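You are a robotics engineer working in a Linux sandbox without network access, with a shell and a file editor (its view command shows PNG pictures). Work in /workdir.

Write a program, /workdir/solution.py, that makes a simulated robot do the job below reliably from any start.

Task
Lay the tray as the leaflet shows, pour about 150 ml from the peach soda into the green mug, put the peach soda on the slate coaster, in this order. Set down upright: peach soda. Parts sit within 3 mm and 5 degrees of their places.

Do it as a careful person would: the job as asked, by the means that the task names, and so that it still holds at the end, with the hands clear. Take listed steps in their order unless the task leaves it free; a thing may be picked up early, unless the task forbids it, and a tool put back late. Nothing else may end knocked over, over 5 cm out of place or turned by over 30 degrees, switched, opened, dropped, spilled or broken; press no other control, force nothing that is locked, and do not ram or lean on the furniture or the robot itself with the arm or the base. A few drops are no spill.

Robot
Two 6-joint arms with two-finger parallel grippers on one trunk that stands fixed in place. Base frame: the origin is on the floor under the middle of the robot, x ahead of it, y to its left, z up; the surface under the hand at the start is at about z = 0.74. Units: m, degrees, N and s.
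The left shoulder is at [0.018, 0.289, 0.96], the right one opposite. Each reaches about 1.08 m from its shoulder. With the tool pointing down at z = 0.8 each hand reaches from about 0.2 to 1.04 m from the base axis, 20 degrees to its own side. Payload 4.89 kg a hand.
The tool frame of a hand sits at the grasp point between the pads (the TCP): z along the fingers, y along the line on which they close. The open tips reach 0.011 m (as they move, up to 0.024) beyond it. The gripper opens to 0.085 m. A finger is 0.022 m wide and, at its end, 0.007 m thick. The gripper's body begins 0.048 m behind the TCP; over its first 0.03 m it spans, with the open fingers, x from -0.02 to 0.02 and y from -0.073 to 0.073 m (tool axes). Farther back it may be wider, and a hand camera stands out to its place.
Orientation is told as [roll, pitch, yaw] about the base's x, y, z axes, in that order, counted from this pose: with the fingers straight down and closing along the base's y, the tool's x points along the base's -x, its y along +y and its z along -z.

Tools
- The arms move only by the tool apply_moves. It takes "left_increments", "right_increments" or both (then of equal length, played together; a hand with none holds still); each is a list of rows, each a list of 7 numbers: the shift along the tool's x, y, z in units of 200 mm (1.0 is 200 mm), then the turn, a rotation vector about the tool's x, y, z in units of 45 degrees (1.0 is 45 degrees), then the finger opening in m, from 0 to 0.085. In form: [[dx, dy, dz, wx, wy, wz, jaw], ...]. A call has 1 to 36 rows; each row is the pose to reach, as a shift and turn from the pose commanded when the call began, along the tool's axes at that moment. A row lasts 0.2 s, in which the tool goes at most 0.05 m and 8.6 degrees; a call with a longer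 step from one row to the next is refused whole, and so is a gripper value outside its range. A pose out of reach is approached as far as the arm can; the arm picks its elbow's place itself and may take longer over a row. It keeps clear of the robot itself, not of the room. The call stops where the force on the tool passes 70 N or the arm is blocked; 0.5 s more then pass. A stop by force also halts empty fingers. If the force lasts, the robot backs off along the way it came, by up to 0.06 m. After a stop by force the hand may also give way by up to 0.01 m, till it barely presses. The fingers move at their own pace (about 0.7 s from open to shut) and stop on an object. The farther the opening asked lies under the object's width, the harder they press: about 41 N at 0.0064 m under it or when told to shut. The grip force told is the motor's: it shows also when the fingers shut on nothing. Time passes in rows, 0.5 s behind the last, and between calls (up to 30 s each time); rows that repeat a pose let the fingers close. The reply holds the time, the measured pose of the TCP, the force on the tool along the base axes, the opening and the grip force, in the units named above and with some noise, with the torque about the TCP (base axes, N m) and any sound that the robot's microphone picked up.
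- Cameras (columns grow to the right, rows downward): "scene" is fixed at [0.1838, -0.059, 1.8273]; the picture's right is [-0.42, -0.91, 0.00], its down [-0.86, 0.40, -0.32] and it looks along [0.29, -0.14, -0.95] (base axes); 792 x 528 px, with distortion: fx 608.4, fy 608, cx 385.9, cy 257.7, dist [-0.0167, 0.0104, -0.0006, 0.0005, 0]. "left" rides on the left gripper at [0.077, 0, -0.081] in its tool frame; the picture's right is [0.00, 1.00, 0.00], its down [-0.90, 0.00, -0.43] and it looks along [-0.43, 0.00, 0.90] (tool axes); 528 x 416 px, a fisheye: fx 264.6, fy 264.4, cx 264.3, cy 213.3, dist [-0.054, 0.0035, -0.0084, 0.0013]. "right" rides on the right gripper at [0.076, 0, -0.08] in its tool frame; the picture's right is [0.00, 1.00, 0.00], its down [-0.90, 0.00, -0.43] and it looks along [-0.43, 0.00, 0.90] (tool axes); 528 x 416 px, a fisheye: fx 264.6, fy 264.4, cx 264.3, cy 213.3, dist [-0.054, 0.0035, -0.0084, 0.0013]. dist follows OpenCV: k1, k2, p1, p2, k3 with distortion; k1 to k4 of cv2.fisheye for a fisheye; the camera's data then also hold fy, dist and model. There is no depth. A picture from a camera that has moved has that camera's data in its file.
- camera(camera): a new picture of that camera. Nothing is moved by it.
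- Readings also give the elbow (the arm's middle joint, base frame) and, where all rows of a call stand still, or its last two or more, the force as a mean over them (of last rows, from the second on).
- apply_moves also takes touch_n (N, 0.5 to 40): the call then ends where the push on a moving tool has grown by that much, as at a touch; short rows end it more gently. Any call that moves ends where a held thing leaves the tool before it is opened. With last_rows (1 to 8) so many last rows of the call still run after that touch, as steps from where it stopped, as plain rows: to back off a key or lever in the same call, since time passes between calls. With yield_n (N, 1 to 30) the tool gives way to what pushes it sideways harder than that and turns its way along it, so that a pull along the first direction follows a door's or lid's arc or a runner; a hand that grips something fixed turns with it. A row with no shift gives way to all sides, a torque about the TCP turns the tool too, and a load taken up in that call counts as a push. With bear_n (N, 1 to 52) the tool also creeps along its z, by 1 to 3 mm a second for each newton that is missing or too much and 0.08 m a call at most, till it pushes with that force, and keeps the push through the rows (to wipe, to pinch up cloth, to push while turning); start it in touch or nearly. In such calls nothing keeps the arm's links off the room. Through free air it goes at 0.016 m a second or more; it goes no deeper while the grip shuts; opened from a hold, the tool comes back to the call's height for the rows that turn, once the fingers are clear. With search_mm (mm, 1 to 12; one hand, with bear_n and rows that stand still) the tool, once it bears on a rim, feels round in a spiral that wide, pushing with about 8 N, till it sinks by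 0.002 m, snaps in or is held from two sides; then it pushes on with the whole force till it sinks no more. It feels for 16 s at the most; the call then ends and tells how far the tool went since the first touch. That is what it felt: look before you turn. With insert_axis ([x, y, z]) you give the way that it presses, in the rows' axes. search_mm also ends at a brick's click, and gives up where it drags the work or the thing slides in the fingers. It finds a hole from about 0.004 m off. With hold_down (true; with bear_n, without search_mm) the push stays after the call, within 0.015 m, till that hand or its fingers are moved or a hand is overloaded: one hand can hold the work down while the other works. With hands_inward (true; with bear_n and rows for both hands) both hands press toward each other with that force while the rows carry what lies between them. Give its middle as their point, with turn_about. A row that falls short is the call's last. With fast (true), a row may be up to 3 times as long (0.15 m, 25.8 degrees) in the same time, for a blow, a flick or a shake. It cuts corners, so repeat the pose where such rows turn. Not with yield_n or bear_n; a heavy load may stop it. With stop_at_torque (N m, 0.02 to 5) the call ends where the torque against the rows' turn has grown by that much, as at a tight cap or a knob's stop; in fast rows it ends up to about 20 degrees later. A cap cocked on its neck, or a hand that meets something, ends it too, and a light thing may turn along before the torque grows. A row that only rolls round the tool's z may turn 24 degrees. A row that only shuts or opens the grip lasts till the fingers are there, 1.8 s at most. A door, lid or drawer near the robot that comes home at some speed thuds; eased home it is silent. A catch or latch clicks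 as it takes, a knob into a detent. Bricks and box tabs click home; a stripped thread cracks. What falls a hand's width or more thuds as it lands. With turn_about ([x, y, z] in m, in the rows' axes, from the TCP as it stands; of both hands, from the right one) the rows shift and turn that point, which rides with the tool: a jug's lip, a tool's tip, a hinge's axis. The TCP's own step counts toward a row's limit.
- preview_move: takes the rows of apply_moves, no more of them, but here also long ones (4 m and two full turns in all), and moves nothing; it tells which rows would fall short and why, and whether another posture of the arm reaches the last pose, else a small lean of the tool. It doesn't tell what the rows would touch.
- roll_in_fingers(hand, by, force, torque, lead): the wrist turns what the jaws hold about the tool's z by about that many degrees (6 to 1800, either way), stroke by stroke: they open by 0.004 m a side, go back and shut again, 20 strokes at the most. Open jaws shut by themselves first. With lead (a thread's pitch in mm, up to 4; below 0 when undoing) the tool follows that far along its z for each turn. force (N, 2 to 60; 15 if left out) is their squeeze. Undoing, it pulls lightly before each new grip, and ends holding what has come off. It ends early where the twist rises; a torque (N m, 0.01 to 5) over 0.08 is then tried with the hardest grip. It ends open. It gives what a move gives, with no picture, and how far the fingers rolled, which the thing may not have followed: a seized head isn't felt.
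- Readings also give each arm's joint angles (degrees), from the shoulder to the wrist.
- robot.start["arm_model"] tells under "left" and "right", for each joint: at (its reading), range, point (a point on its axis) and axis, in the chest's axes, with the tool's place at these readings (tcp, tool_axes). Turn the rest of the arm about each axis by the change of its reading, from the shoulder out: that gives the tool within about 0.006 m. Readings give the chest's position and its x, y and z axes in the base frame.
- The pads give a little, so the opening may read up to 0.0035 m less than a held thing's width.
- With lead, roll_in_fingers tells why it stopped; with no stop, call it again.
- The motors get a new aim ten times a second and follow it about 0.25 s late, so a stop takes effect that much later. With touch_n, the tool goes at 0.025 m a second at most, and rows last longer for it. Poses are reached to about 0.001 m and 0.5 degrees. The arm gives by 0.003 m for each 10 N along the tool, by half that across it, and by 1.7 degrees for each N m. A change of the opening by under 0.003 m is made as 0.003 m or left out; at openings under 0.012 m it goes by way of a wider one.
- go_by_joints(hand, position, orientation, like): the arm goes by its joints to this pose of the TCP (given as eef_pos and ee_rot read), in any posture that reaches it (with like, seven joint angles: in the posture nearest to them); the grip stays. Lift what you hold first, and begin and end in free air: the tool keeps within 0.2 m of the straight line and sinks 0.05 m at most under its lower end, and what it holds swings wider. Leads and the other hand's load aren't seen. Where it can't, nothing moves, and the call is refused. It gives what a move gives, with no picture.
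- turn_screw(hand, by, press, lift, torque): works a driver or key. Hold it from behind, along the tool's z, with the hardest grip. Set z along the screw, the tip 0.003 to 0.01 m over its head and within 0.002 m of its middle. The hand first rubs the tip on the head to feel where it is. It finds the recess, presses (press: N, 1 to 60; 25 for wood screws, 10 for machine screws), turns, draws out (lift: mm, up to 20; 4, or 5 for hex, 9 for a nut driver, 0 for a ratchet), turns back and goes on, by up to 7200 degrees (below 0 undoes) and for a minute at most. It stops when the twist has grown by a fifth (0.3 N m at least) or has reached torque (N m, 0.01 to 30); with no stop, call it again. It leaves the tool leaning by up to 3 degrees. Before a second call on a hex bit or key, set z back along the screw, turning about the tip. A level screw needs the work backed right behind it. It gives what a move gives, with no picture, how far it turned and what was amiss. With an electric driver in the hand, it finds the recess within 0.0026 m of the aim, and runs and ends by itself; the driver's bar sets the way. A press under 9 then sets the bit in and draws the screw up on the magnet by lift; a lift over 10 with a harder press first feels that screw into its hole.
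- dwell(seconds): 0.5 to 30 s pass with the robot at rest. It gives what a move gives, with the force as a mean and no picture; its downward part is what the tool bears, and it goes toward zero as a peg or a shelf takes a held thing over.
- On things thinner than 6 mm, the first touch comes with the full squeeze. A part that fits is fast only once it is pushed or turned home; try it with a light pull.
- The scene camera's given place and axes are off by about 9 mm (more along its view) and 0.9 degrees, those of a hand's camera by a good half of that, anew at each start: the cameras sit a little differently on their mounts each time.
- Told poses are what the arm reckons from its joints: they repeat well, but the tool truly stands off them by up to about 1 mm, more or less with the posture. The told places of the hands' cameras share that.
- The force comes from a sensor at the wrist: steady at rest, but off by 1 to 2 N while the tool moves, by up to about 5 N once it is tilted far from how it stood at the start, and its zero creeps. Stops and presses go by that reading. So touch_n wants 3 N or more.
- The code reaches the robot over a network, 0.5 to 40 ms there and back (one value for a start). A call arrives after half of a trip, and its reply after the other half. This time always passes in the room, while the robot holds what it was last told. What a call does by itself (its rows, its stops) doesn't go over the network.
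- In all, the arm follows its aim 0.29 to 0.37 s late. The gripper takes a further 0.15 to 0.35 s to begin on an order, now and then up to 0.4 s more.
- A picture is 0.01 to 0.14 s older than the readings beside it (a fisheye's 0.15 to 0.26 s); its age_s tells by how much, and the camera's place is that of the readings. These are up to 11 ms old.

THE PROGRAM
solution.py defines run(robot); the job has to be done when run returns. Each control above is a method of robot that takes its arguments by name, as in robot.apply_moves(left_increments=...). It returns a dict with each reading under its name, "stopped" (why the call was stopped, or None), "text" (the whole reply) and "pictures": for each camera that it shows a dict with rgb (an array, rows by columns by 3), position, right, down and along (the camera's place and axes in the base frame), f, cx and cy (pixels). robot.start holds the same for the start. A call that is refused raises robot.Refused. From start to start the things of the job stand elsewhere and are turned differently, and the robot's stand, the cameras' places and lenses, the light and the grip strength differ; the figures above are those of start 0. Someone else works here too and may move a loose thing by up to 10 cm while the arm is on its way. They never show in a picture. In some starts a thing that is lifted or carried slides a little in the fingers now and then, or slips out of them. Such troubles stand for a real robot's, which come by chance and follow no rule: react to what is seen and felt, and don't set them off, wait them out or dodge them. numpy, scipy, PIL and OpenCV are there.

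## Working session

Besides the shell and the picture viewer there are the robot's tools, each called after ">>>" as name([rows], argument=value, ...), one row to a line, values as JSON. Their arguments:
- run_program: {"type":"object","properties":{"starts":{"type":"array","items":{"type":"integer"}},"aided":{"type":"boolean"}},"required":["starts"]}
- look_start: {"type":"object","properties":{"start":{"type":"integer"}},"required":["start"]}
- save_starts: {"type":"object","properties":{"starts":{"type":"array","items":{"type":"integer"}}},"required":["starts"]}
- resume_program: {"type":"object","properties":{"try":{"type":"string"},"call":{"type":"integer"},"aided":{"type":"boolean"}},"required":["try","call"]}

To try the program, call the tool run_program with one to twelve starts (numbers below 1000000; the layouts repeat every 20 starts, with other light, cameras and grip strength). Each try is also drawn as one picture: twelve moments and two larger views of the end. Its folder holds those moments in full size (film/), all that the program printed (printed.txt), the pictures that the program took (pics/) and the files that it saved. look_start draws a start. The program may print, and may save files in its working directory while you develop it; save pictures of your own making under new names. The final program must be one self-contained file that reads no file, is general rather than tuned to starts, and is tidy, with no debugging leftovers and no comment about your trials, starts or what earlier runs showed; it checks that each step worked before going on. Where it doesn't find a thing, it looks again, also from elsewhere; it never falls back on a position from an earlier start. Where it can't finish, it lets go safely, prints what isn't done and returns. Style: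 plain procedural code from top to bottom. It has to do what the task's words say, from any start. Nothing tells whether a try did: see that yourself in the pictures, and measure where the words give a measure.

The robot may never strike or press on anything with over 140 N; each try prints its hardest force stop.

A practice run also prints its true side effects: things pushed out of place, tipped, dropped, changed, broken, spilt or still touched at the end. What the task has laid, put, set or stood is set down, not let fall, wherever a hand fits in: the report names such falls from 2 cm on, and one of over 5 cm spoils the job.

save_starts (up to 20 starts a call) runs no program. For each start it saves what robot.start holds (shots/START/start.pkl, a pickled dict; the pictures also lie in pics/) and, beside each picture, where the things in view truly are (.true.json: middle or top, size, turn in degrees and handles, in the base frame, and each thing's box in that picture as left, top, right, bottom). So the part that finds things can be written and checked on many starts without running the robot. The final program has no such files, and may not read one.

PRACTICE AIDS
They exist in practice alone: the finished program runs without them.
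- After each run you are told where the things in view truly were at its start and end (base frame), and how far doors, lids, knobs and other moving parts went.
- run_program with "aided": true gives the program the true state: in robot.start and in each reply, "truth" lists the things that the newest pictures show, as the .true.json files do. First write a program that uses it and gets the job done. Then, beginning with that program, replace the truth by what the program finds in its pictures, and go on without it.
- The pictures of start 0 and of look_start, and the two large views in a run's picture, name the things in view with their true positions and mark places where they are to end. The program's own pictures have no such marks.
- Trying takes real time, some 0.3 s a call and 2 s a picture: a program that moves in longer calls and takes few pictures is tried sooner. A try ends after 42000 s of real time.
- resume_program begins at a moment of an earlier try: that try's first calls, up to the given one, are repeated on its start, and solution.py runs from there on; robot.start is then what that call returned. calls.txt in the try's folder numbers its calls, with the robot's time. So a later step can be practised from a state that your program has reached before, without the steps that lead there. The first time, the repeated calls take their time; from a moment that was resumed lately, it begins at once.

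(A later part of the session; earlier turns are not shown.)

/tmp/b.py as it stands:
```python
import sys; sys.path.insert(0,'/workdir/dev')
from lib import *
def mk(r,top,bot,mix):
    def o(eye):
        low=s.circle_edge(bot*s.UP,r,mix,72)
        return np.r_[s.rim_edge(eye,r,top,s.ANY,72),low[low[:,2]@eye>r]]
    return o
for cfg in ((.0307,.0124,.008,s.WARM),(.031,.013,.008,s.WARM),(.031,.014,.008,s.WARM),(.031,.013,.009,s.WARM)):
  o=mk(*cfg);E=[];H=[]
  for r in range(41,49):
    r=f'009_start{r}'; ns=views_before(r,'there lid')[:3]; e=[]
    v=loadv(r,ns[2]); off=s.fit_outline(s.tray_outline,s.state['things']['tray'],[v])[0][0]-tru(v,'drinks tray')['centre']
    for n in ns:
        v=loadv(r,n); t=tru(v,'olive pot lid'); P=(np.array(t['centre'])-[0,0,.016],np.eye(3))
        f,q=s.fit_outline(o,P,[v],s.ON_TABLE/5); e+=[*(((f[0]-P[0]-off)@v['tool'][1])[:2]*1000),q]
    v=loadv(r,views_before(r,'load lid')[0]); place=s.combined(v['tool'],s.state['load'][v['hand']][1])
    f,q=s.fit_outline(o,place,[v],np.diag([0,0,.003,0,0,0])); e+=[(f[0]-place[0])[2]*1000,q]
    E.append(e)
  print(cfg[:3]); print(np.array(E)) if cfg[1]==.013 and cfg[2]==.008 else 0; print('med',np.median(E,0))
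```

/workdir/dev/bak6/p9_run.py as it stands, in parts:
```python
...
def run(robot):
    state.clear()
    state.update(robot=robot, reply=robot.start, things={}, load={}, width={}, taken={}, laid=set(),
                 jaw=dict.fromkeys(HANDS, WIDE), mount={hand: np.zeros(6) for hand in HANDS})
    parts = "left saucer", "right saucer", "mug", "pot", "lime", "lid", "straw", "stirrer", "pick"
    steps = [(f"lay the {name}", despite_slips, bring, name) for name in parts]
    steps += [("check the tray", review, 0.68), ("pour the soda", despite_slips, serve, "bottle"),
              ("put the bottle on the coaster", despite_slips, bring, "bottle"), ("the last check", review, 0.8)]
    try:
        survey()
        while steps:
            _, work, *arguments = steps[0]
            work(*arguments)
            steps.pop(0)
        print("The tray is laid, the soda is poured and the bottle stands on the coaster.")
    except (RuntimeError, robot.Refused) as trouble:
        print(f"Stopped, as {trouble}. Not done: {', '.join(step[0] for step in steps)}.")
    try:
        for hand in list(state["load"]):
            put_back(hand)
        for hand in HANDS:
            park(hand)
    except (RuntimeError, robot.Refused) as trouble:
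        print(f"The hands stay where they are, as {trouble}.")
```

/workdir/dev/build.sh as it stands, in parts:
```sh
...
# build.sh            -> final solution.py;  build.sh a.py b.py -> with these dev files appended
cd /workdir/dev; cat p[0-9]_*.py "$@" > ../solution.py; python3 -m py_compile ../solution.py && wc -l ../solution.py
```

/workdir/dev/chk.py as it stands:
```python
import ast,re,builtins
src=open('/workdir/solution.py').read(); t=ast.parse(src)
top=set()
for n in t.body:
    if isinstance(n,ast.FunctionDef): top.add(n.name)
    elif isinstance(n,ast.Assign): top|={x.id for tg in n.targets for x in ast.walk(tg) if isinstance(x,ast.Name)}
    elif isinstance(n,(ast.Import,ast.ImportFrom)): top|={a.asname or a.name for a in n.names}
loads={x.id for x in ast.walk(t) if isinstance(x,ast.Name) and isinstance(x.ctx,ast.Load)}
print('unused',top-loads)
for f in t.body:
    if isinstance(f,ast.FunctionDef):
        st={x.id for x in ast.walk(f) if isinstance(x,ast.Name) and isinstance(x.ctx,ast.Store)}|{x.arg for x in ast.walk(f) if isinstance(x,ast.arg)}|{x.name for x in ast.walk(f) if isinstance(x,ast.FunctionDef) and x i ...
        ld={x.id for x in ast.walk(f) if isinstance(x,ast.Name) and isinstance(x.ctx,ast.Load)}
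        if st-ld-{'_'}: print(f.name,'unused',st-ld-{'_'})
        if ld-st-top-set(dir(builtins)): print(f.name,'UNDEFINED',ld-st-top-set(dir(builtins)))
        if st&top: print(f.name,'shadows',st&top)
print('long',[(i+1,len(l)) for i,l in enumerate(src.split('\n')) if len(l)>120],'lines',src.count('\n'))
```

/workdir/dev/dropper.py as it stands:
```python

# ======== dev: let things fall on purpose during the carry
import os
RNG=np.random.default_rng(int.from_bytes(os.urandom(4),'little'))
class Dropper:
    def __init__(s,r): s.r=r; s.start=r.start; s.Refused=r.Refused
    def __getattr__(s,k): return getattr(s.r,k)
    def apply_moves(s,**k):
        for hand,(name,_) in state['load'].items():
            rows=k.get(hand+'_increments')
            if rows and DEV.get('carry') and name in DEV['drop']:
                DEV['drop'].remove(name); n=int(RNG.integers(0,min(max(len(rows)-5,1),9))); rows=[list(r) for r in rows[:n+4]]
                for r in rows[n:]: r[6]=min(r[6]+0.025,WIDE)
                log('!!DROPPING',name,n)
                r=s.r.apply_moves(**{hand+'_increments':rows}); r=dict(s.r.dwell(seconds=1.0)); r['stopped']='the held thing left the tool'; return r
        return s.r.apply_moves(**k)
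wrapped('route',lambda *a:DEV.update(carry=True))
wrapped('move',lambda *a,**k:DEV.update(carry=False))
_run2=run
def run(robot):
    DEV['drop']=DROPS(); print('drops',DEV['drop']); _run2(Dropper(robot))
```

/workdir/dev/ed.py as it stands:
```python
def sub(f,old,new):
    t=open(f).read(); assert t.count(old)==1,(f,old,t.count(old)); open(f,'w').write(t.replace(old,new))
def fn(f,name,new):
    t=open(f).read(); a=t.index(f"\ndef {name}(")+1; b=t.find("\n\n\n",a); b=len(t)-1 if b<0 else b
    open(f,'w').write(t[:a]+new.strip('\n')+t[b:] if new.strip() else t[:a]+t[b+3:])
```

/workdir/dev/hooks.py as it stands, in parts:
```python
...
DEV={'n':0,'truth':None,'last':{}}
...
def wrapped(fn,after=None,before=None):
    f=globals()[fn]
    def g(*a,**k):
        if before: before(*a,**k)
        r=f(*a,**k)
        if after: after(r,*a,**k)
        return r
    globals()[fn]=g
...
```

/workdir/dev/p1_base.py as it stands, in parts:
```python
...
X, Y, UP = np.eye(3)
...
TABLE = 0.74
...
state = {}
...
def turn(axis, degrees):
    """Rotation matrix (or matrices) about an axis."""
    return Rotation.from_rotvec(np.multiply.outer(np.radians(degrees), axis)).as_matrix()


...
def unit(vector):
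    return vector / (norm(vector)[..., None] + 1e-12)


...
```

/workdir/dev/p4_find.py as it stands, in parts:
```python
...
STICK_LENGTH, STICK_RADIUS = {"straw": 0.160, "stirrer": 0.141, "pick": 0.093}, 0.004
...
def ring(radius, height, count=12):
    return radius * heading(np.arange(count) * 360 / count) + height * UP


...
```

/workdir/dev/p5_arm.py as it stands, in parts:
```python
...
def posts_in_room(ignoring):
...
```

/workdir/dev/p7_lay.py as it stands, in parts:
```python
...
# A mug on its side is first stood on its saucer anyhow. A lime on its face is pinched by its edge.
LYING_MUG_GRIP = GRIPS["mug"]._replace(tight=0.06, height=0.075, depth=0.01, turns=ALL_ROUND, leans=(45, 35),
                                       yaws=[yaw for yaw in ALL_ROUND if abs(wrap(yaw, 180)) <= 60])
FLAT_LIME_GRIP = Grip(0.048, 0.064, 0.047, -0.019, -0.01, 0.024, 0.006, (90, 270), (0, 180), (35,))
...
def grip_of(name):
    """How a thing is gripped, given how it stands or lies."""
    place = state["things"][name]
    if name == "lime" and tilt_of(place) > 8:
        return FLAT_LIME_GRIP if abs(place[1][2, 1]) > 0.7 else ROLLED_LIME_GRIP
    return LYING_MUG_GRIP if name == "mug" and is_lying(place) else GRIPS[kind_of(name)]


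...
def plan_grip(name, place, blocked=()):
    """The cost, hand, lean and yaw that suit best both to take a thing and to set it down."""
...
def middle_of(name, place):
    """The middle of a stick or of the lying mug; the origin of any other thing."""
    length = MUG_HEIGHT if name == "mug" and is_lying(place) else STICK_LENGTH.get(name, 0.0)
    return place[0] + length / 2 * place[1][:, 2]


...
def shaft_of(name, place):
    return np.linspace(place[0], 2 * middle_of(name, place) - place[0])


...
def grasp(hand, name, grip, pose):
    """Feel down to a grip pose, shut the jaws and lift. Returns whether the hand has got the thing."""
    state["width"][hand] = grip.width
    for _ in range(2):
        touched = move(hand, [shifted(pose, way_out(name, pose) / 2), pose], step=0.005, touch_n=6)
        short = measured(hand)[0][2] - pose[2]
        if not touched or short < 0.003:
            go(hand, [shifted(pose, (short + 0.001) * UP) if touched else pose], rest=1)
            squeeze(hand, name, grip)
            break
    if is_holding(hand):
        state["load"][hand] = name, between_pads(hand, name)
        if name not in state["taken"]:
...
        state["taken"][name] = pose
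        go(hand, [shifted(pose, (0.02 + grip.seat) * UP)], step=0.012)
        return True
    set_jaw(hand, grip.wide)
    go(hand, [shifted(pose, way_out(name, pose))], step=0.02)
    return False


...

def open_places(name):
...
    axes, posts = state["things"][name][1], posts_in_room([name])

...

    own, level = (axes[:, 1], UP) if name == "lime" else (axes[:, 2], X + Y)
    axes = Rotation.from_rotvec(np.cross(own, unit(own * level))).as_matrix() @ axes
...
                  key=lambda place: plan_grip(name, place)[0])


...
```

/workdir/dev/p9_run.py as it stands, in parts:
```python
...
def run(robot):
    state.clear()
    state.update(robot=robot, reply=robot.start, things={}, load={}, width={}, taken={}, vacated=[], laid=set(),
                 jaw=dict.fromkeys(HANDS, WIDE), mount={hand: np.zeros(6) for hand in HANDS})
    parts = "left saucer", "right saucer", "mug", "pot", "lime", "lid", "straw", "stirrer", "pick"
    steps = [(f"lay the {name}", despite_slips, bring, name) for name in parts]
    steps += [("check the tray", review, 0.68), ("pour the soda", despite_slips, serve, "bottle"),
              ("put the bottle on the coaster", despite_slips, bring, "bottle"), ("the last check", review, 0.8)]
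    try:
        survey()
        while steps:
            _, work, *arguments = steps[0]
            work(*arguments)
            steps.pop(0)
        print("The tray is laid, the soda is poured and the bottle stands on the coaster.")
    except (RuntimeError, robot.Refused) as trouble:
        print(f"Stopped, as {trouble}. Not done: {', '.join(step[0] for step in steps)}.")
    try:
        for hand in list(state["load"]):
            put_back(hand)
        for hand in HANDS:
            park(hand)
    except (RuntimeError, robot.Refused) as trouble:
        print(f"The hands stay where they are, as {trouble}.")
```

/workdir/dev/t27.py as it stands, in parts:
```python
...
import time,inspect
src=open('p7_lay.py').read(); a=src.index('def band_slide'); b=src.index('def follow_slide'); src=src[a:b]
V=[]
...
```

View /tmp/a1.png

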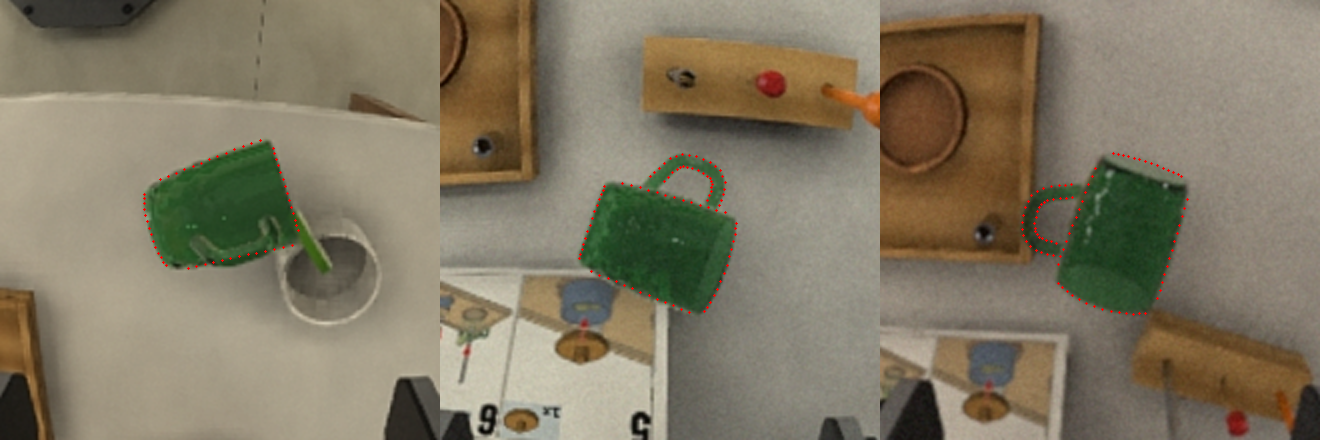

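```bash
cd /workdir/dev && cat > /tmp/e.py <<'EOF'
import sys; sys.path.insert(0,'/workdir/dev')
from ed import *
sub('p7_lay.py','GRIPS["mug"]._replace(height=0.075, depth=0.01, turns','GRIPS["mug"]._replace(tight=0.06, height=0.075, depth=0.01, turns')
fn('p7_lay.py','open_places','''def open_places(name):
    """Level places for a lying thing about the spots from which things were taken, the handiest first."""
    axes, posts = state["things"][name][1], posts_in_room([name])

    def room(points):
        return (cdist(points[:, :2], posts[:, :2]) - posts[:, 3]).min(1)

    own, level = (axes[:, 1], UP) if name == "lime" else (axes[:, 2], X + Y)
    axes = Rotation.from_rotvec(np.cross(own, unit(own * level))).as_matrix() @ axes
    height, needed = {"lime": (0.0035, 0.045), "mug": (0.036, 0.065)}.get(name, (STICK_RADIUS, 0.025))
    rings = [np.r_[point[:2], TABLE + height] + ring(0.025, 0) for point in state["vacated"]]
    places = [(spots[np.argmax(room(spots))] - middle_of(name, (np.zeros(3), turned)), turned)
              for spots in rings for turned in turn(UP, np.arange(0, 360, 30)) @ axes]
    return sorted((place for place in places if room(shaft_of(name, place)).min() > needed),
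                  key=lambda place: plan_grip(name, place)[0])
''')
sub('p7_lay.py','''        state["taken"][name] = pose
''','''        if name not in state["taken"]:
            state["vacated"].append(state["things"][name][0])
        state["taken"][name] = pose
''')
sub('p9_run.py','taken={}, laid=set(),','taken={}, vacated=[], laid=set(),')
EOF
python3 /tmp/e.py; cat > x16.py <<'EOF'

def DROPS(): return ['mug','lime']
_bring=bring
def bring(name):
    if name in ('left saucer','right saucer','mug','lime'): _bring(name)
def review(a): raise RuntimeError('test over')
def _more(r,hand,name,p):
    if name=='lime' and grip_of(name) is not FLAT_LIME_GRIP and not DEV.get('flat') and DEV.setdefault('k',0)<2: DEV['k']+=1; DEV['drop'].append('lime')
    elif name=='lime': DEV['flat']=True
wrapped('find_fallen',_more)
EOF
./build.sh hooks.py dry.py dropper.py x16.py; python3 chk.py | grep -v "^long"
```

```text
2038 ../solution.py
unused {'traceback'}
pads_outline unused {'eye'}
run UNDEFINED {'trouble'}
pour unused {'poured', 'empty', 'hand', 'yaw'}
ml_in_mug unused {'empty', 'view'}
run UNDEFINED {'Dropper'}
review unused {'a'}
_more unused {'p', 'r', 'hand'}
```

>>> run_program(starts=[160,161,162,163,164,165,166,167], aided=true)

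```text
start 160: the program ran to its end; ended at 305 s after 144 calls; force stops 0; side effects: none; picture: runs/033_start160/film.png
truly, at the start (base frame, m): cork saucer middle [0.383, -0.147, 0.748], turned 12.0 degrees; cork saucer middle [0.43, -0.349, 0.748], turned -68.0 degrees; green mug middle [0.414, 0.201, 0.784], turned 110.0 degrees; lime slice middle [0.415, 0.322, 0.78], turned 10.0 degrees; olive pot middle [0.54, -0.303, 0.765], turned 19.0 degrees; olive pot lid middle [0.404, -0.49, 0.756], turned 7.0 degrees; steel straw middle [0.547, 0.196, 0.826], turned -102.0 degrees; stirrer middle [0.567, 0.294, 0.816], turned -102.0 degrees; olive pick middle [0.557, 0.245, 0.792], turned -102.0 degrees; peach soda middle [0.587, -0.585, 0.847], turned -112.0 degrees; slate coaster top [0.573, -0.443, 0.748], turned 87.0 degrees; slate coaster middle [0.573, -0.443, 0.744], turned 87.0 degrees; straw block middle [0.557, 0.245, 0.758], turned -102.0 degrees
truly, at the end (base frame, m): cork saucer middle [0.523, 0.022, 0.757], turned 28.0 degrees; cork saucer middle [0.523, -0.123, 0.757], turned -23.0 degrees; green mug middle [0.524, 0.039, 0.797], turned 89.0 degrees; lime slice middle [0.578, 0.1, 0.768], turned -152.0 degrees; olive pot middle [0.54, -0.303, 0.765], turned 19.0 degrees; olive pot lid middle [0.404, -0.49, 0.756], turned 7.0 degrees; steel straw middle [0.547, 0.196, 0.826], turned -102.0 degrees; stirrer middle [0.567, 0.294, 0.816], turned -102.0 degrees; olive pick middle [0.557, 0.245, 0.792], turned -102.0 degrees; peach soda middle [0.587, -0.585, 0.847], turned -112.0 degrees; slate coaster top [0.573, -0.443, 0.748], turned 87.0 degrees; bottle cap middle [0.477, -0.564, 0.748], turned 154.0 degrees
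drops ['mug', 'lime']
The mug slipped out of the fingers.
The lime slipped out of the fingers.
The lime slipped out of the fingers.
Stopped, as the lime lies where no hand can take it. Not done: lay the lime, lay the lid, lay the straw, lay the stirrer, lay the pick, check the tray, pour the soda, put the bottle on the coaster, the last check.

start 161: the program ran to its end; ended at 158 s after 67 calls; force stops 0; side effects: none; picture: runs/033_start161/film.png
truly, at the start (base frame, m): cork saucer middle [0.432, 0.07, 0.748], turned -115.0 degrees; cork saucer middle [0.701, -0.287, 0.748], turned -147.0 degrees; green mug middle [0.544, 0.219, 0.784], turned 95.0 degrees; lime slice middle [0.612, 0.369, 0.78], turned -2.0 degrees; olive pot middle [0.464, -0.138, 0.765], turned 138.0 degrees; olive pot lid middle [0.565, -0.297, 0.756], turned -97.0 degrees; steel straw middle [0.667, 0.171, 0.826], turned -110.0 degrees; stirrer middle [0.7, 0.265, 0.816], turned -110.0 degrees; olive pick middle [0.683, 0.218, 0.792], turned -110.0 degrees; peach soda middle [0.536, -0.417, 0.847], turned -114.0 degrees; slate coaster top [0.71, -0.457, 0.748], turned -108.0 degrees; drinks tray middle [0.64, -0.05, 0.76], turned -90.0 degrees
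truly, at the end (base frame, m): cork saucer middle [0.623, 0.021, 0.757], turned -116.0 degrees; cork saucer middle [0.622, -0.123, 0.757], turned -117.0 degrees; green mug middle [0.614, 0.209, 0.776], turned 97.0 degrees; lime slice middle [0.612, 0.369, 0.78], turned -2.0 degrees; olive pot middle [0.464, -0.138, 0.765], turned 138.0 degrees; olive pot lid middle [0.565, -0.297, 0.756], turned -97.0 degrees; steel straw middle [0.679, 0.172, 0.826], turned -104.0 degrees; stirrer middle [0.702, 0.267, 0.816], turned -106.0 degrees; olive pick middle [0.689, 0.219, 0.792], turned -106.0 degrees; peach soda middle [0.536, -0.417, 0.847], turned -114.0 degrees; slate coaster top [0.71, -0.457, 0.748], turned -108.0 degrees; bottle cap middle [0.485, -0.534, 0.748], turned -159.0 degrees
drops ['mug', 'lime']
The mug slipped out of the fingers.
Stopped, as the mug lies where no hand can take it. Not done: lay the mug, lay the pot, lay the lime, lay the lid, lay the straw, lay the stirrer, lay the pick, check the tray, pour the soda, put the bottle on the coaster, the last check.

start 162: the program ran to its end; ended at 164 s after 67 calls; force stops 0; side effects: none; picture: runs/033_start162/film.png
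truly, at the start (base frame, m): cork saucer middle [0.46, 0.135, 0.748], turned -133.0 degrees; cork saucer middle [0.611, -0.229, 0.748], turned -87.0 degrees; green mug middle [0.658, 0.374, 0.784], turned 87.0 degrees; lime slice middle [0.477, 0.399, 0.78], turned 19.0 degrees; olive pot middle [0.481, -0.15, 0.765], turned 143.0 degrees; olive pot lid middle [0.822, -0.209, 0.756], turned 114.0 degrees; steel straw middle [0.776, 0.261, 0.826], turned -89.0 degrees; stirrer middle [0.774, 0.361, 0.816], turned -89.0 degrees; olive pick middle [0.775, 0.311, 0.792], turned -89.0 degrees; peach soda middle [0.643, -0.406, 0.847], turned -75.0 degrees; slate coaster top [0.76, -0.332, 0.748], turned -89.0 degrees
truly, at the end (base frame, m): cork saucer middle [0.623, 0.123, 0.757], turned -148.0 degrees; cork saucer middle [0.623, -0.021, 0.757], turned -72.0 degrees; green mug middle [0.723, 0.265, 0.783], turned 36.0 degrees; olive pot middle [0.481, -0.15, 0.765], turned 143.0 degrees; olive pot lid middle [0.822, -0.209, 0.756], turned 114.0 degrees; steel straw middle [0.781, 0.261, 0.826], turned -87.0 degrees; stirrer middle [0.774, 0.361, 0.816], turned -87.0 degrees; olive pick middle [0.777, 0.311, 0.792], turned -87.0 degrees; peach soda middle [0.643, -0.406, 0.847], turned -75.0 degrees; slate coaster top [0.76, -0.332, 0.748], turned -89.0 degrees
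drops ['mug', 'lime']
The mug slipped out of the fingers.
Stopped, as the mug lies where no hand can take it. Not done: lay the mug, lay the pot, lay the lime, lay the lid, lay the straw, lay the stirrer, lay the pick, check the tray, pour the soda, put the bottle on the coaster, the last check.

start 163: the program ran to its end; ended at 358 s after 145 calls; force stops 0; side effects: none; picture: runs/033_start163/film.png
truly, at the start (base frame, m): cork saucer middle [0.661, 0.379, 0.748], turned 157.0 degrees; cork saucer middle [0.558, -0.194, 0.748], turned 91.0 degrees; green mug middle [0.849, 0.557, 0.784], turned 51.0 degrees; lime slice middle [0.495, 0.41, 0.78], turned -14.0 degrees; olive pot middle [0.657, -0.127, 0.765], turned 159.0 degrees; olive pot lid middle [0.823, -0.182, 0.756], turned -144.0 degrees; steel straw middle [0.793, 0.339, 0.826], turned -105.0 degrees; stirrer middle [0.819, 0.436, 0.816], turned -105.0 degrees; olive pick middle [0.806, 0.387, 0.792], turned -105.0 degrees; peach soda middle [0.561, -0.349, 0.847], turned -162.0 degrees; slate coaster top [0.679, -0.311, 0.748], turned 6.0 degrees; drinks tray middle [0.69, 0.1, 0.76], turned -90.0 degrees; garnish dish middle [0.529, 0.402, 0.76], turned -104.0 degrees; slate coaster middle [0.679, -0.311, 0.744], turned 6.0 degrees
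truly, at the end (base frame, m): cork saucer middle [0.674, 0.172, 0.757], turned 113.0 degrees; cork saucer middle [0.673, 0.029, 0.758], turned 76.0 degrees; green mug middle [0.675, 0.189, 0.797], turned 90.0 degrees; lime slice middle [0.53, 0.409, 0.747], turned -112.0 degrees; olive pot middle [0.657, -0.127, 0.765], turned 159.0 degrees; olive pot lid middle [0.823, -0.182, 0.756], turned -144.0 degrees; steel straw middle [0.791, 0.33, 0.826], turned -105.0 degrees; stirrer middle [0.817, 0.424, 0.817], turned -107.0 degrees; olive pick middle [0.803, 0.376, 0.793], turned -108.0 degrees; peach soda middle [0.561, -0.349, 0.847], turned -162.0 degrees; slate coaster top [0.679, -0.311, 0.748], turned 6.0 degrees; short slat middle [0.495, -0.94, 0.765], turned -90.0 degrees
drops ['mug', 'lime']
The mug slipped out of the fingers.
The lime slipped out of the fingers.
Stopped, as the lime lies where no hand can take it. Not done: lay the lime, lay the lid, lay the straw, lay the stirrer, lay the pick, check the tray, pour the soda, put the bottle on the coaster, the last check.

start 164: the program ran to its end; ended at 446 s after 194 calls; force stops 0; side effects: none; picture: runs/033_start164/film.png
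truly, at the start (base frame, m): cork saucer middle [0.651, 0.282, 0.748], turned 110.0 degrees; cork saucer middle [0.529, -0.314, 0.748], turned 32.0 degrees; green mug middle [0.935, 0.351, 0.784], turned -82.0 degrees; lime slice middle [0.554, 0.397, 0.78], turned 19.0 degrees; olive pot middle [0.543, -0.125, 0.765], turned 15.0 degrees; olive pot lid middle [0.684, -0.283, 0.756], turned -4.0 degrees; steel straw middle [0.826, 0.214, 0.826], turned -70.0 degrees; stirrer middle [0.792, 0.308, 0.816], turned -70.0 degrees; olive pick middle [0.809, 0.261, 0.792], turned -70.0 degrees; peach soda middle [0.739, -0.404, 0.847], turned 81.0 degrees; slate coaster top [0.83, -0.286, 0.748], turned -93.0 degrees; garnish dish middle [0.588, 0.409, 0.76], turned -71.0 degrees; straw block middle [0.809, 0.261, 0.758], turned -70.0 degrees
truly, at the end (base frame, m): cork saucer middle [0.673, 0.072, 0.757], turned 81.0 degrees; cork saucer middle [0.673, -0.072, 0.757], turned 62.0 degrees; green mug middle [0.673, 0.09, 0.797], turned 90.0 degrees; lime slice middle [0.708, 0.073, 0.841], turned 1.0 degrees; olive pot middle [0.543, -0.125, 0.765], turned 15.0 degrees; olive pot lid middle [0.684, -0.283, 0.756], turned -4.0 degrees; steel straw middle [0.826, 0.214, 0.826], turned -70.0 degrees; stirrer middle [0.792, 0.308, 0.816], turned -70.0 degrees; olive pick middle [0.809, 0.261, 0.792], turned -70.0 degrees; peach soda middle [0.739, -0.404, 0.847], turned 81.0 degrees; slate coaster top [0.83, -0.286, 0.748], turned -93.0 degrees
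drops ['mug', 'lime']
The mug slipped out of the fingers.
The lime slipped out of the fingers.
The lime slipped out of the fingers.
The lime slipped out of the fingers.
Stopped, as test over. Not done: check the tray, pour the soda, put the bottle on the coaster, the last check.

start 165: the program ran to its end; ended at 368 s after 178 calls; force stops 0; side effects: none; picture: runs/033_start165/film.png
truly, at the start (base frame, m): cork saucer middle [0.458, 0.241, 0.748], turned -81.0 degrees; cork saucer middle [0.467, -0.018, 0.748], turned 11.0 degrees; green mug middle [0.578, 0.371, 0.784], turned -101.0 degrees; lime slice middle [0.428, 0.485, 0.78], turned -2.0 degrees; olive pot middle [0.755, -0.272, 0.765], turned 15.0 degrees; olive pot lid middle [0.776, -0.112, 0.756], turned 0.0 degrees; steel straw middle [0.699, 0.351, 0.826], turned -101.0 degrees; stirrer middle [0.718, 0.449, 0.816], turned -101.0 degrees; olive pick middle [0.708, 0.4, 0.792], turned -101.0 degrees; peach soda middle [0.5, -0.282, 0.847], turned -150.0 degrees; slate coaster top [0.628, -0.239, 0.748], turned 7.0 degrees; straw block middle [0.708, 0.4, 0.758], turned -101.0 degrees; garnish dish middle [0.463, 0.483, 0.76], turned -92.0 degrees
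truly, at the end (base frame, m): cork saucer middle [0.623, 0.172, 0.757], turned -96.0 degrees; cork saucer middle [0.623, 0.029, 0.757], turned 11.0 degrees; green mug middle [0.624, 0.188, 0.797], turned 90.0 degrees; lime slice middle [0.66, 0.172, 0.841], turned -180.0 degrees; olive pot middle [0.755, -0.272, 0.765], turned 15.0 degrees; olive pot lid middle [0.776, -0.112, 0.756], turned 0.0 degrees; steel straw middle [0.699, 0.351, 0.826], turned -101.0 degrees; stirrer middle [0.718, 0.449, 0.816], turned -101.0 degrees; olive pick middle [0.708, 0.4, 0.792], turned -101.0 degrees; peach soda middle [0.5, -0.282, 0.847], turned -150.0 degrees; slate coaster top [0.628, -0.239, 0.748], turned 7.0 degrees; short slat middle [0.445, -0.94, 0.765], turned -90.0 degrees; garnish dish middle [0.462, 0.483, 0.76], turned -92.0 degrees; short slat middle [0.505, -0.94, 0.765], turned -90.0 degrees
drops ['mug', 'lime']
The mug slipped out of the fingers.
The lime slipped out of the fingers.
Stopped, as test over. Not done: check the tray, pour the soda, put the bottle on the coaster, the last check.

start 166: the program ran to its end; ended at 301 s after 158 calls; force stops 0; side effects: none; picture: runs/033_start166/film.png
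truly, at the start (base frame, m): cork saucer middle [0.533, 0.384, 0.748], turned -84.0 degrees; cork saucer middle [0.506, -0.097, 0.748], turned -86.0 degrees; green mug middle [0.644, 0.397, 0.784], turned 79.0 degrees; lime slice middle [0.523, 0.561, 0.78], turned 10.0 degrees; olive pot middle [0.538, 0.101, 0.765], turned -59.0 degrees; olive pot lid middle [0.845, -0.1, 0.756], turned 136.0 degrees; steel straw middle [0.776, 0.425, 0.826], turned -71.0 degrees; stirrer middle [0.744, 0.52, 0.816], turned -71.0 degrees; olive pick middle [0.76, 0.473, 0.792], turned -71.0 degrees; peach soda middle [0.539, -0.298, 0.847], turned 42.0 degrees; slate coaster top [0.701, -0.202, 0.748], turned 20.0 degrees; straw block middle [0.76, 0.473, 0.758], turned -71.0 degrees; garnish dish middle [0.558, 0.567, 0.76], turned -80.0 degrees
truly, at the end (base frame, m): cork saucer middle [0.674, 0.221, 0.757], turned -71.0 degrees; cork saucer middle [0.672, 0.078, 0.757], turned -71.0 degrees; green mug middle [0.674, 0.24, 0.797], turned 90.0 degrees; lime slice middle [0.709, 0.222, 0.841], turned 0.0 degrees; olive pot middle [0.538, 0.101, 0.765], turned -59.0 degrees; olive pot lid middle [0.845, -0.1, 0.756], turned 136.0 degrees; steel straw middle [0.776, 0.425, 0.826], turned -71.0 degrees; stirrer middle [0.744, 0.52, 0.816], turned -71.0 degrees; olive pick middle [0.76, 0.473, 0.792], turned -71.0 degrees; peach soda middle [0.539, -0.298, 0.847], turned 42.0 degrees; slate coaster top [0.701, -0.202, 0.748], turned 20.0 degrees; short slat middle [0.495, -0.89, 0.765], turned -90.0 degrees; garnish dish middle [0.558, 0.567, 0.76], turned -80.0 degrees; short slat middle [0.555, -0.89, 0.765], turned -90.0 degrees
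drops ['mug', 'lime']
The mug slipped out of the fingers.
The lime slipped out of the fingers.
The lime slipped out of the fingers.
The lime slipped out of the fingers.
Stopped, as test over. Not done: check the tray, pour the soda, put the bottle on the coaster, the last check.

start 167: the program ran to its end; ended at 398 s after 191 calls; force stops 0; side effects: none; picture: runs/033_start167/film.png
truly, at the start (base frame, m): cork saucer middle [0.379, 0.067, 0.748], turned -130.0 degrees; cork saucer middle [0.376, -0.352, 0.748], turned 126.0 degrees; green mug middle [0.537, 0.301, 0.784], turned -119.0 degrees; lime slice middle [0.335, 0.265, 0.78], turned 2.0 degrees; olive pot middle [0.369, -0.125, 0.765], turned -107.0 degrees; olive pot lid middle [0.491, -0.319, 0.756], turned 74.0 degrees; steel straw middle [0.64, 0.19, 0.826], turned -90.0 degrees; stirrer middle [0.64, 0.29, 0.816], turned -90.0 degrees; olive pick middle [0.64, 0.24, 0.792], turned -90.0 degrees; peach soda middle [0.446, -0.522, 0.847], turned -134.0 degrees; slate coaster top [0.68, -0.432, 0.748], turned -95.0 degrees
truly, at the end (base frame, m): cork saucer middle [0.522, 0.023, 0.757], turned 167.0 degrees; cork saucer middle [0.523, -0.121, 0.757], turned -144.0 degrees; green mug middle [0.522, 0.038, 0.797], turned 90.0 degrees; lime slice middle [0.557, 0.021, 0.841], turned 0.0 degrees; olive pot middle [0.369, -0.125, 0.765], turned -107.0 degrees; olive pot lid middle [0.491, -0.319, 0.756], turned 74.0 degrees; steel straw middle [0.642, 0.19, 0.826], turned -91.0 degrees; stirrer middle [0.646, 0.29, 0.817], turned -91.0 degrees; olive pick middle [0.644, 0.24, 0.793], turned -91.0 degrees; peach soda middle [0.446, -0.522, 0.847], turned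 -134.0 degrees; slate coaster top [0.68, -0.432, 0.748], turned -95.0 degrees; bottle cap middle [0.452, -0.62, 0.748], turned 166.0 degrees
drops ['mug', 'lime']
The mug slipped out of the fingers.
The lime slipped out of the fingers.
The lime slipped out of the fingers.
The lime slipped out of the fingers.
Stopped, as test over. Not done: check the tray, pour the soda, put the bottle on the coaster, the last check.
```

```bash
cd /workdir/dev && ls && cat build.sh && wc -l p[0-9]_*.py
```

```text
a.png
b.png
bak1
bak2
bak3
bak4
bak5
bak6
build.sh
c.png
cal.pkl
cal0.pkl
cal0.py
chk.py
dropper.py
dry.py
e1.py
ed.py
fallen
foam.py
geo.py
hooks.py
lib.py
m0.png
m1.png
m2.png
m3.png
m4.png
meas0.py
mkstate.py
mont.py
mugs.pkl
o0
o1
p1_base.py
p2_cam.py
p3.bak
p3_edges.py
p4_find.py
p5_arm.py
p6_look.py
p7_lay.py
p8_pour.py
p9_run.py
pics.py
pm.py
sl.sh
slipdata.py
st.py
t1.py
t10.py
t11.py
t12.py
t13.py
t14.py
t15.py
t16.py
t17.py
t18.py
t19.py
t2.py
t20.py
t21.py
t22.py
t23.py
t24.py
t25.py
t26.py
t27.py
t28.py
t29.py
t3.py
t30.py
t31.py
t32.py
t33.py
t34.py
t35.py
t36.py
t4.py
t5.py
t6.py
t7.py
t8.py
t9.py
t_cal.py
t_cal2.py
t_cal3.py
t_err.py
t_find.py
t_hand.py
t_leaf.py
t_lev.py
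t_load.py
t_low.py
t_mug.py
t_out.py
t_plan.py
t_pour.py
t_surv.py
t_tune.py
walls.pkl
x1.py
x10.py
x11.py
x12.py
x13.py
x14.py
x15.py
x16.py
x2.py
x3.py
x4.py
x5.py
x6.py
x7.py
x8.py
x9.py
xdev.py
xlib.py
#!/bin/sh
# build.sh            -> final solution.py;  build.sh a.py b.py -> with these dev files appended
cd /workdir/dev; cat p[0-9]_*.py "$@" > ../solution.py; python3 -m py_compile ../solution.py && wc -l ../solution.py
  189 p1_base.py
   67 p2_cam.py
  159 p3_edges.py
  355 p4_find.py
  203 p5_arm.py
  139 p6_look.py
  640 p7_lay.py
  142 p8_pour.py
   41 p9_run.py
 1935 total
```

```bash
cd /workdir/dev && mkdir -p bak7 && cp p[0-9]_*.py bak7/
cat p1_base.py p2_cam.py
```

```text
"""Lay the drinks tray, pour 150 ml of peach soda into the mug and put the bottle on the coaster.

The leaflet asks for: a cork saucer in each recess; the mug on the left saucer with its handle to the
left and the olive pot on the right one; the lime slice on the far side of the mug's rim; the lid on
the pot; straw, stirrer and olive pick in the left, middle and right socket.

A pose of a hand is six numbers: x, y, z of the TCP, then yaw (about the vertical), lean (fingertips
swung forward about the closing line) and tip (about the level line along the yaw), in degrees.
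"""
from collections import namedtuple

import cv2
import numpy as np
from scipy.optimize import least_squares
from scipy.spatial.distance import cdist
from scipy.spatial.transform import Rotation

HANDS, SIDE, OTHER = ("left", "right"), {"left": 1.0, "right": -1.0}, {"left": "right", "right": "left"}
ARM_BASE, UPPER_ARM, FOREARM = np.array([0.06, 0.42, 0.96]), 0.425, 0.392
WRIST_ASIDE, WRIST_LINK, HAND_LENGTH = 0.1333, 0.0997, 0.242
X, Y, UP = np.eye(3)
FINGERS_DOWN = np.diag([-1.0, 1.0, -1.0])
WIDE = 0.085
TABLE = 0.74

# Sizes of the things in m. Heights count from a thing's foot; places on the tray are in its own axes.
TRAY_HALF, TRAY_WALL, TRAY_FLOOR = (0.09, 0.16), 0.024, 0.014
RECESSES, RECESS_FLOOR = {"left saucer": (-0.017, 0.072), "right saucer": (-0.017, -0.072)}, 0.009
SOCKETS = {"straw": (0.061, 0.13), "stirrer": (0.061, 0.0), "pick": (0.061, -0.13)}
SOCKET_TOP, SOCKET_FLOOR, SOCKET_RADIUS = 0.041, 0.015, 0.0077

state = {}


# ---------------------------------------------------------------- geometry

def turn(axis, degrees):
    """Rotation matrix (or matrices) about an axis."""
    return Rotation.from_rotvec(np.multiply.outer(np.radians(degrees), axis)).as_matrix()


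def heading(degrees):
    angle = np.radians(degrees)
    return np.stack([np.cos(angle), np.sin(angle), 0 * angle], -1)


def bearing(vector):
    return np.degrees(np.arctan2(vector[..., 1], vector[..., 0]))


def wrap(degrees, period=360.0):
    return (degrees + period / 2) % period - period / 2


def norm(vector):
    return np.linalg.norm(vector, axis=-1)


def unit(vector):
    return vector / (norm(vector)[..., None] + 1e-12)


def pose_at(point, yaw=0.0, lean=0.0, tip=0.0):
    return np.array([*point, yaw, lean, tip], float)


def shifted(pose, shift):
    return pose + np.r_[shift, 0.0, 0.0, 0.0]


def tool_axes(pose):
    return turn(UP, pose[..., 3]) @ turn(X, pose[..., 5]) @ turn(Y, -pose[..., 4]) @ FINGERS_DOWN


def fingertip(opening):
    """How far the fingertips reach beyond the TCP at an opening."""
    return float(np.interp(opening, [0.0, 0.02, 0.04, 0.06, 0.075, 0.085],
                           [0.024, 0.024, 0.0225, 0.019, 0.0148, 0.011]))


def pose_of(point, axes):
    yaw, tip, pitch = Rotation.from_matrix(axes @ FINGERS_DOWN).as_euler("ZXY", degrees=True)
    return pose_at(point, yaw, -pitch, tip)


def combined(outer, inner):
    """A place is a point and axes. This is the place that inner, given in outer's axes, has in the room."""
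    return outer[0] + outer[1] @ inner[0], outer[1] @ inner[1]


def relative(outer, place):
    return (place[0] - outer[0]) @ outer[1], outer[1].T @ place[1]


def tilt_of(place):
    return np.degrees(np.arccos(np.clip(place[1][2, 2], -1, 1)))


def is_lying(place):
    return tilt_of(place) > 45


def arm_base(hand):
    return ARM_BASE * [1, SIDE[hand], 1]


def arm_heading(hand, wrist):
    """The direction in which the arm points when its wrist is at a place."""
    out = (wrist - arm_base(hand))[..., :2]
    return bearing(out) + SIDE[hand] * np.degrees(np.arcsin(np.minimum(WRIST_ASIDE / norm(out), 1)))


# ---------------------------------------------------------------- moving

def reading(hand, name):
    return np.array(state["reply"][f"{hand}_{name}"], float)


def measured(hand):
    angles = reading(hand, "ee_rot")
    return reading(hand, "eef_pos"), Rotation.from_euler("xyz", angles, degrees=True).as_matrix() @ FINGERS_DOWN


def current_pose(hand):
    point, axes = measured(hand)
    pose, facing = pose_of(point, axes), arm_heading(hand, point - HAND_LENGTH * axes[:, 2])
    pose[3] = facing + wrap(pose[3] - facing)
    return pose


def sample_path(corners, step, swing, eased=False):
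    """Poses along straight legs, no farther apart than step (m) and swing (degrees)."""
    poses = []
    for a, b in zip(corners[:-1], corners[1:]):
        rows = max(norm(b[:3] - a[:3]) / step, norm(b[3:] - a[3:]) / swing)
        if rows < 1e-6:
            continue
        count = int(np.ceil(rows * np.pi / 2 + 1 if eased else rows))
        part = np.arange(1, count + 1) / count
        poses.extend(a + np.outer((1 - np.cos(np.pi * part)) / 2 if eased else part, b - a))
    return np.array(poses or [corners[-1]])


def move(hand, corners, step=0.04, swing=7.5, rest=0, eased=False, **options):
    """Go through the poses in straight legs. Returns why the move was stopped, or None."""
    poses = sample_path([current_pose(hand), *corners], step, swing, eased)
    goals = list(zip(poses[:, :3], tool_axes(poses)))
    goals += goals[-1:] * rest
    while goals:
        start, rows, last = measured(hand), [], np.zeros(6)
        while goals and len(rows) < 36:
            point, axes = relative(start, goals[0])
            aim = np.r_[point, Rotation.from_matrix(axes).as_rotvec(degrees=True)]
            if rows and norm(aim[3:]) > 150:
                break
            excess = max(norm(aim[:3] - last[:3]) / 0.049, norm(aim[3:] - last[3:]) / 8.5, 1.0)
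            last = last + (aim - last) / excess
            rows.append([*map(float, last[:3] / 0.2), *map(float, last[3:] / 45), state["jaw"][hand]])
            if excess == 1.0 or len(rows) == 36:
                goals.pop(0)
        state["reply"] = state["robot"].apply_moves(**{f"{hand}_increments": rows}, **options)
        if state["reply"]["stopped"]:
            return state["reply"]["stopped"]
    return None


def go(hand, corners, **options):
    """A move that has to arrive. A long one may end a little off, and is then finished."""
    for way in (corners, corners[-1:]):
        stopped = move(hand, way, **options)
        miss = norm(measured(hand)[0] - corners[-1][:3])
        if stopped or miss > 0.025:
            break
        if miss < 0.008:
            return
    raise RuntimeError(f"the {hand} hand did not get where it was sent ({stopped or 'out of reach'})")


def wait(seconds):
    state["reply"] = state["robot"].dwell(seconds=seconds)


def set_jaw(hand, opening):
    state["jaw"][hand] = float(np.clip(opening, 0.0, WIDE))
    rows = [[0.0] * 6 + [state["jaw"][hand]]] * 2
    state["reply"] = state["robot"].apply_moves(**{f"{hand}_increments": rows})
    return float(reading(hand, "opening"))


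# ---------------------------------------------------------------- cameras

def make_view(hand, picture):
    """A hand camera's picture, white-balanced on the table, with the data to map it into the room."""
    u, _, vt = np.linalg.svd(np.array([picture["right"], picture["down"], picture["along"]], float).T)
    image = cv2.GaussianBlur(np.asarray(picture["rgb"], np.float32), (0, 0), 0.7)
    pixels = image[20:300:2, 60:-60:2].reshape(-1, 3)
    light = pixels.mean(1)
    plain = (light > 0.6 * np.percentile(light, 90)) & (np.ptp(pixels, axis=1) < 0.4 * light)
    white = np.median(pixels[plain], 0) if plain.sum() > 300 else np.full(3, np.percentile(light, 90), np.float32)
    return {"hand": hand, "image": image / white, "told": (np.array(picture["position"], float), u @ vt),
            "focal": np.array([picture["f"], picture["fy"]]), "centre": np.array([picture["cx"], picture["cy"]]),
            "dist": np.array(picture["dist"], float), "tool": measured(hand),
            "opening": float(reading(hand, "opening")), "masks": {}}


def take_view(hand):
    reply = state["robot"].camera(camera=hand)
    return make_view(hand, reply["pictures"][hand])


def camera_pose(view, mount=None):
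    """Place and axes of the camera, corrected by how it sits on its mount."""
    mount = state["mount"][view["hand"]] if mount is None else mount
    place, axes = view["told"]
    return place + axes @ mount[:3], axes @ Rotation.from_rotvec(mount[3:]).as_matrix()


def lens(view, angle):
    k, square = view["dist"], angle * angle
    return 1 + square * (k[0] + square * (k[1] + square * (k[2] + square * k[3])))


def project(view, points, mount=None):
    eye, axes = camera_pose(view, mount)
    local = (points - eye) @ axes
    angle = np.minimum(np.arctan2(norm(local[..., :2]), local[..., 2]), 1.5)
    return view["centre"] + view["focal"] * unit(local[..., :2]) * (angle * lens(view, angle))[..., None]


def sample(image, pixels, how=cv2.INTER_LINEAR):
    """Values of an image at a two-dimensional array of pixel places."""
    return cv2.remap(image, pixels.astype(np.float32), None, how)


def open_mask(view):
    """1 where the picture shows the room, 0 on the gripper and outside the lens's circle."""
    if "open" not in view["masks"]:
        mask = np.zeros(view["image"].shape[:2], np.uint8)
        cv2.circle(mask, tuple(int(v) for v in view["centre"]), int(view["focal"][0]), 1, -1)
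        half, (point, axes) = view["opening"] / 2, view["tool"]
        tip = fingertip(view["opening"])
        finger = [(0.011, half, tip), (0.011, half + 0.008, tip), (0.011, half, tip - 0.04),
                  (0.011, half + 0.02, tip - 0.04)]
        linkage = [(0.02, half + 0.002, tip - 0.037), (0.015, half + 0.032, tip - 0.045),
                   (0.02, 0.0, -0.085), (0.02, 0.07, -0.085)]
        palm = [(0.02, 0.0, -0.05), (0.02, 0.03, -0.05), (0.038, 0.0, -0.075), (0.038, 0.04, -0.075)]
        for part in (finger, linkage, palm):
            for side in (-1, 1):
                corners = np.array([(sign * x, side * y, z) for x, y, z in part for sign in (-1, 1)])
                hull = cv2.convexHull(project(view, point + corners @ axes.T).astype(np.int32))
                cv2.fillConvexPoly(mask, hull, 0)
        mask[[0, -1]] = 0
        view["masks"]["open"] = cv2.erode(mask, np.ones((9, 9), np.uint8)).astype(np.float32)
    return view["masks"]["open"]
```

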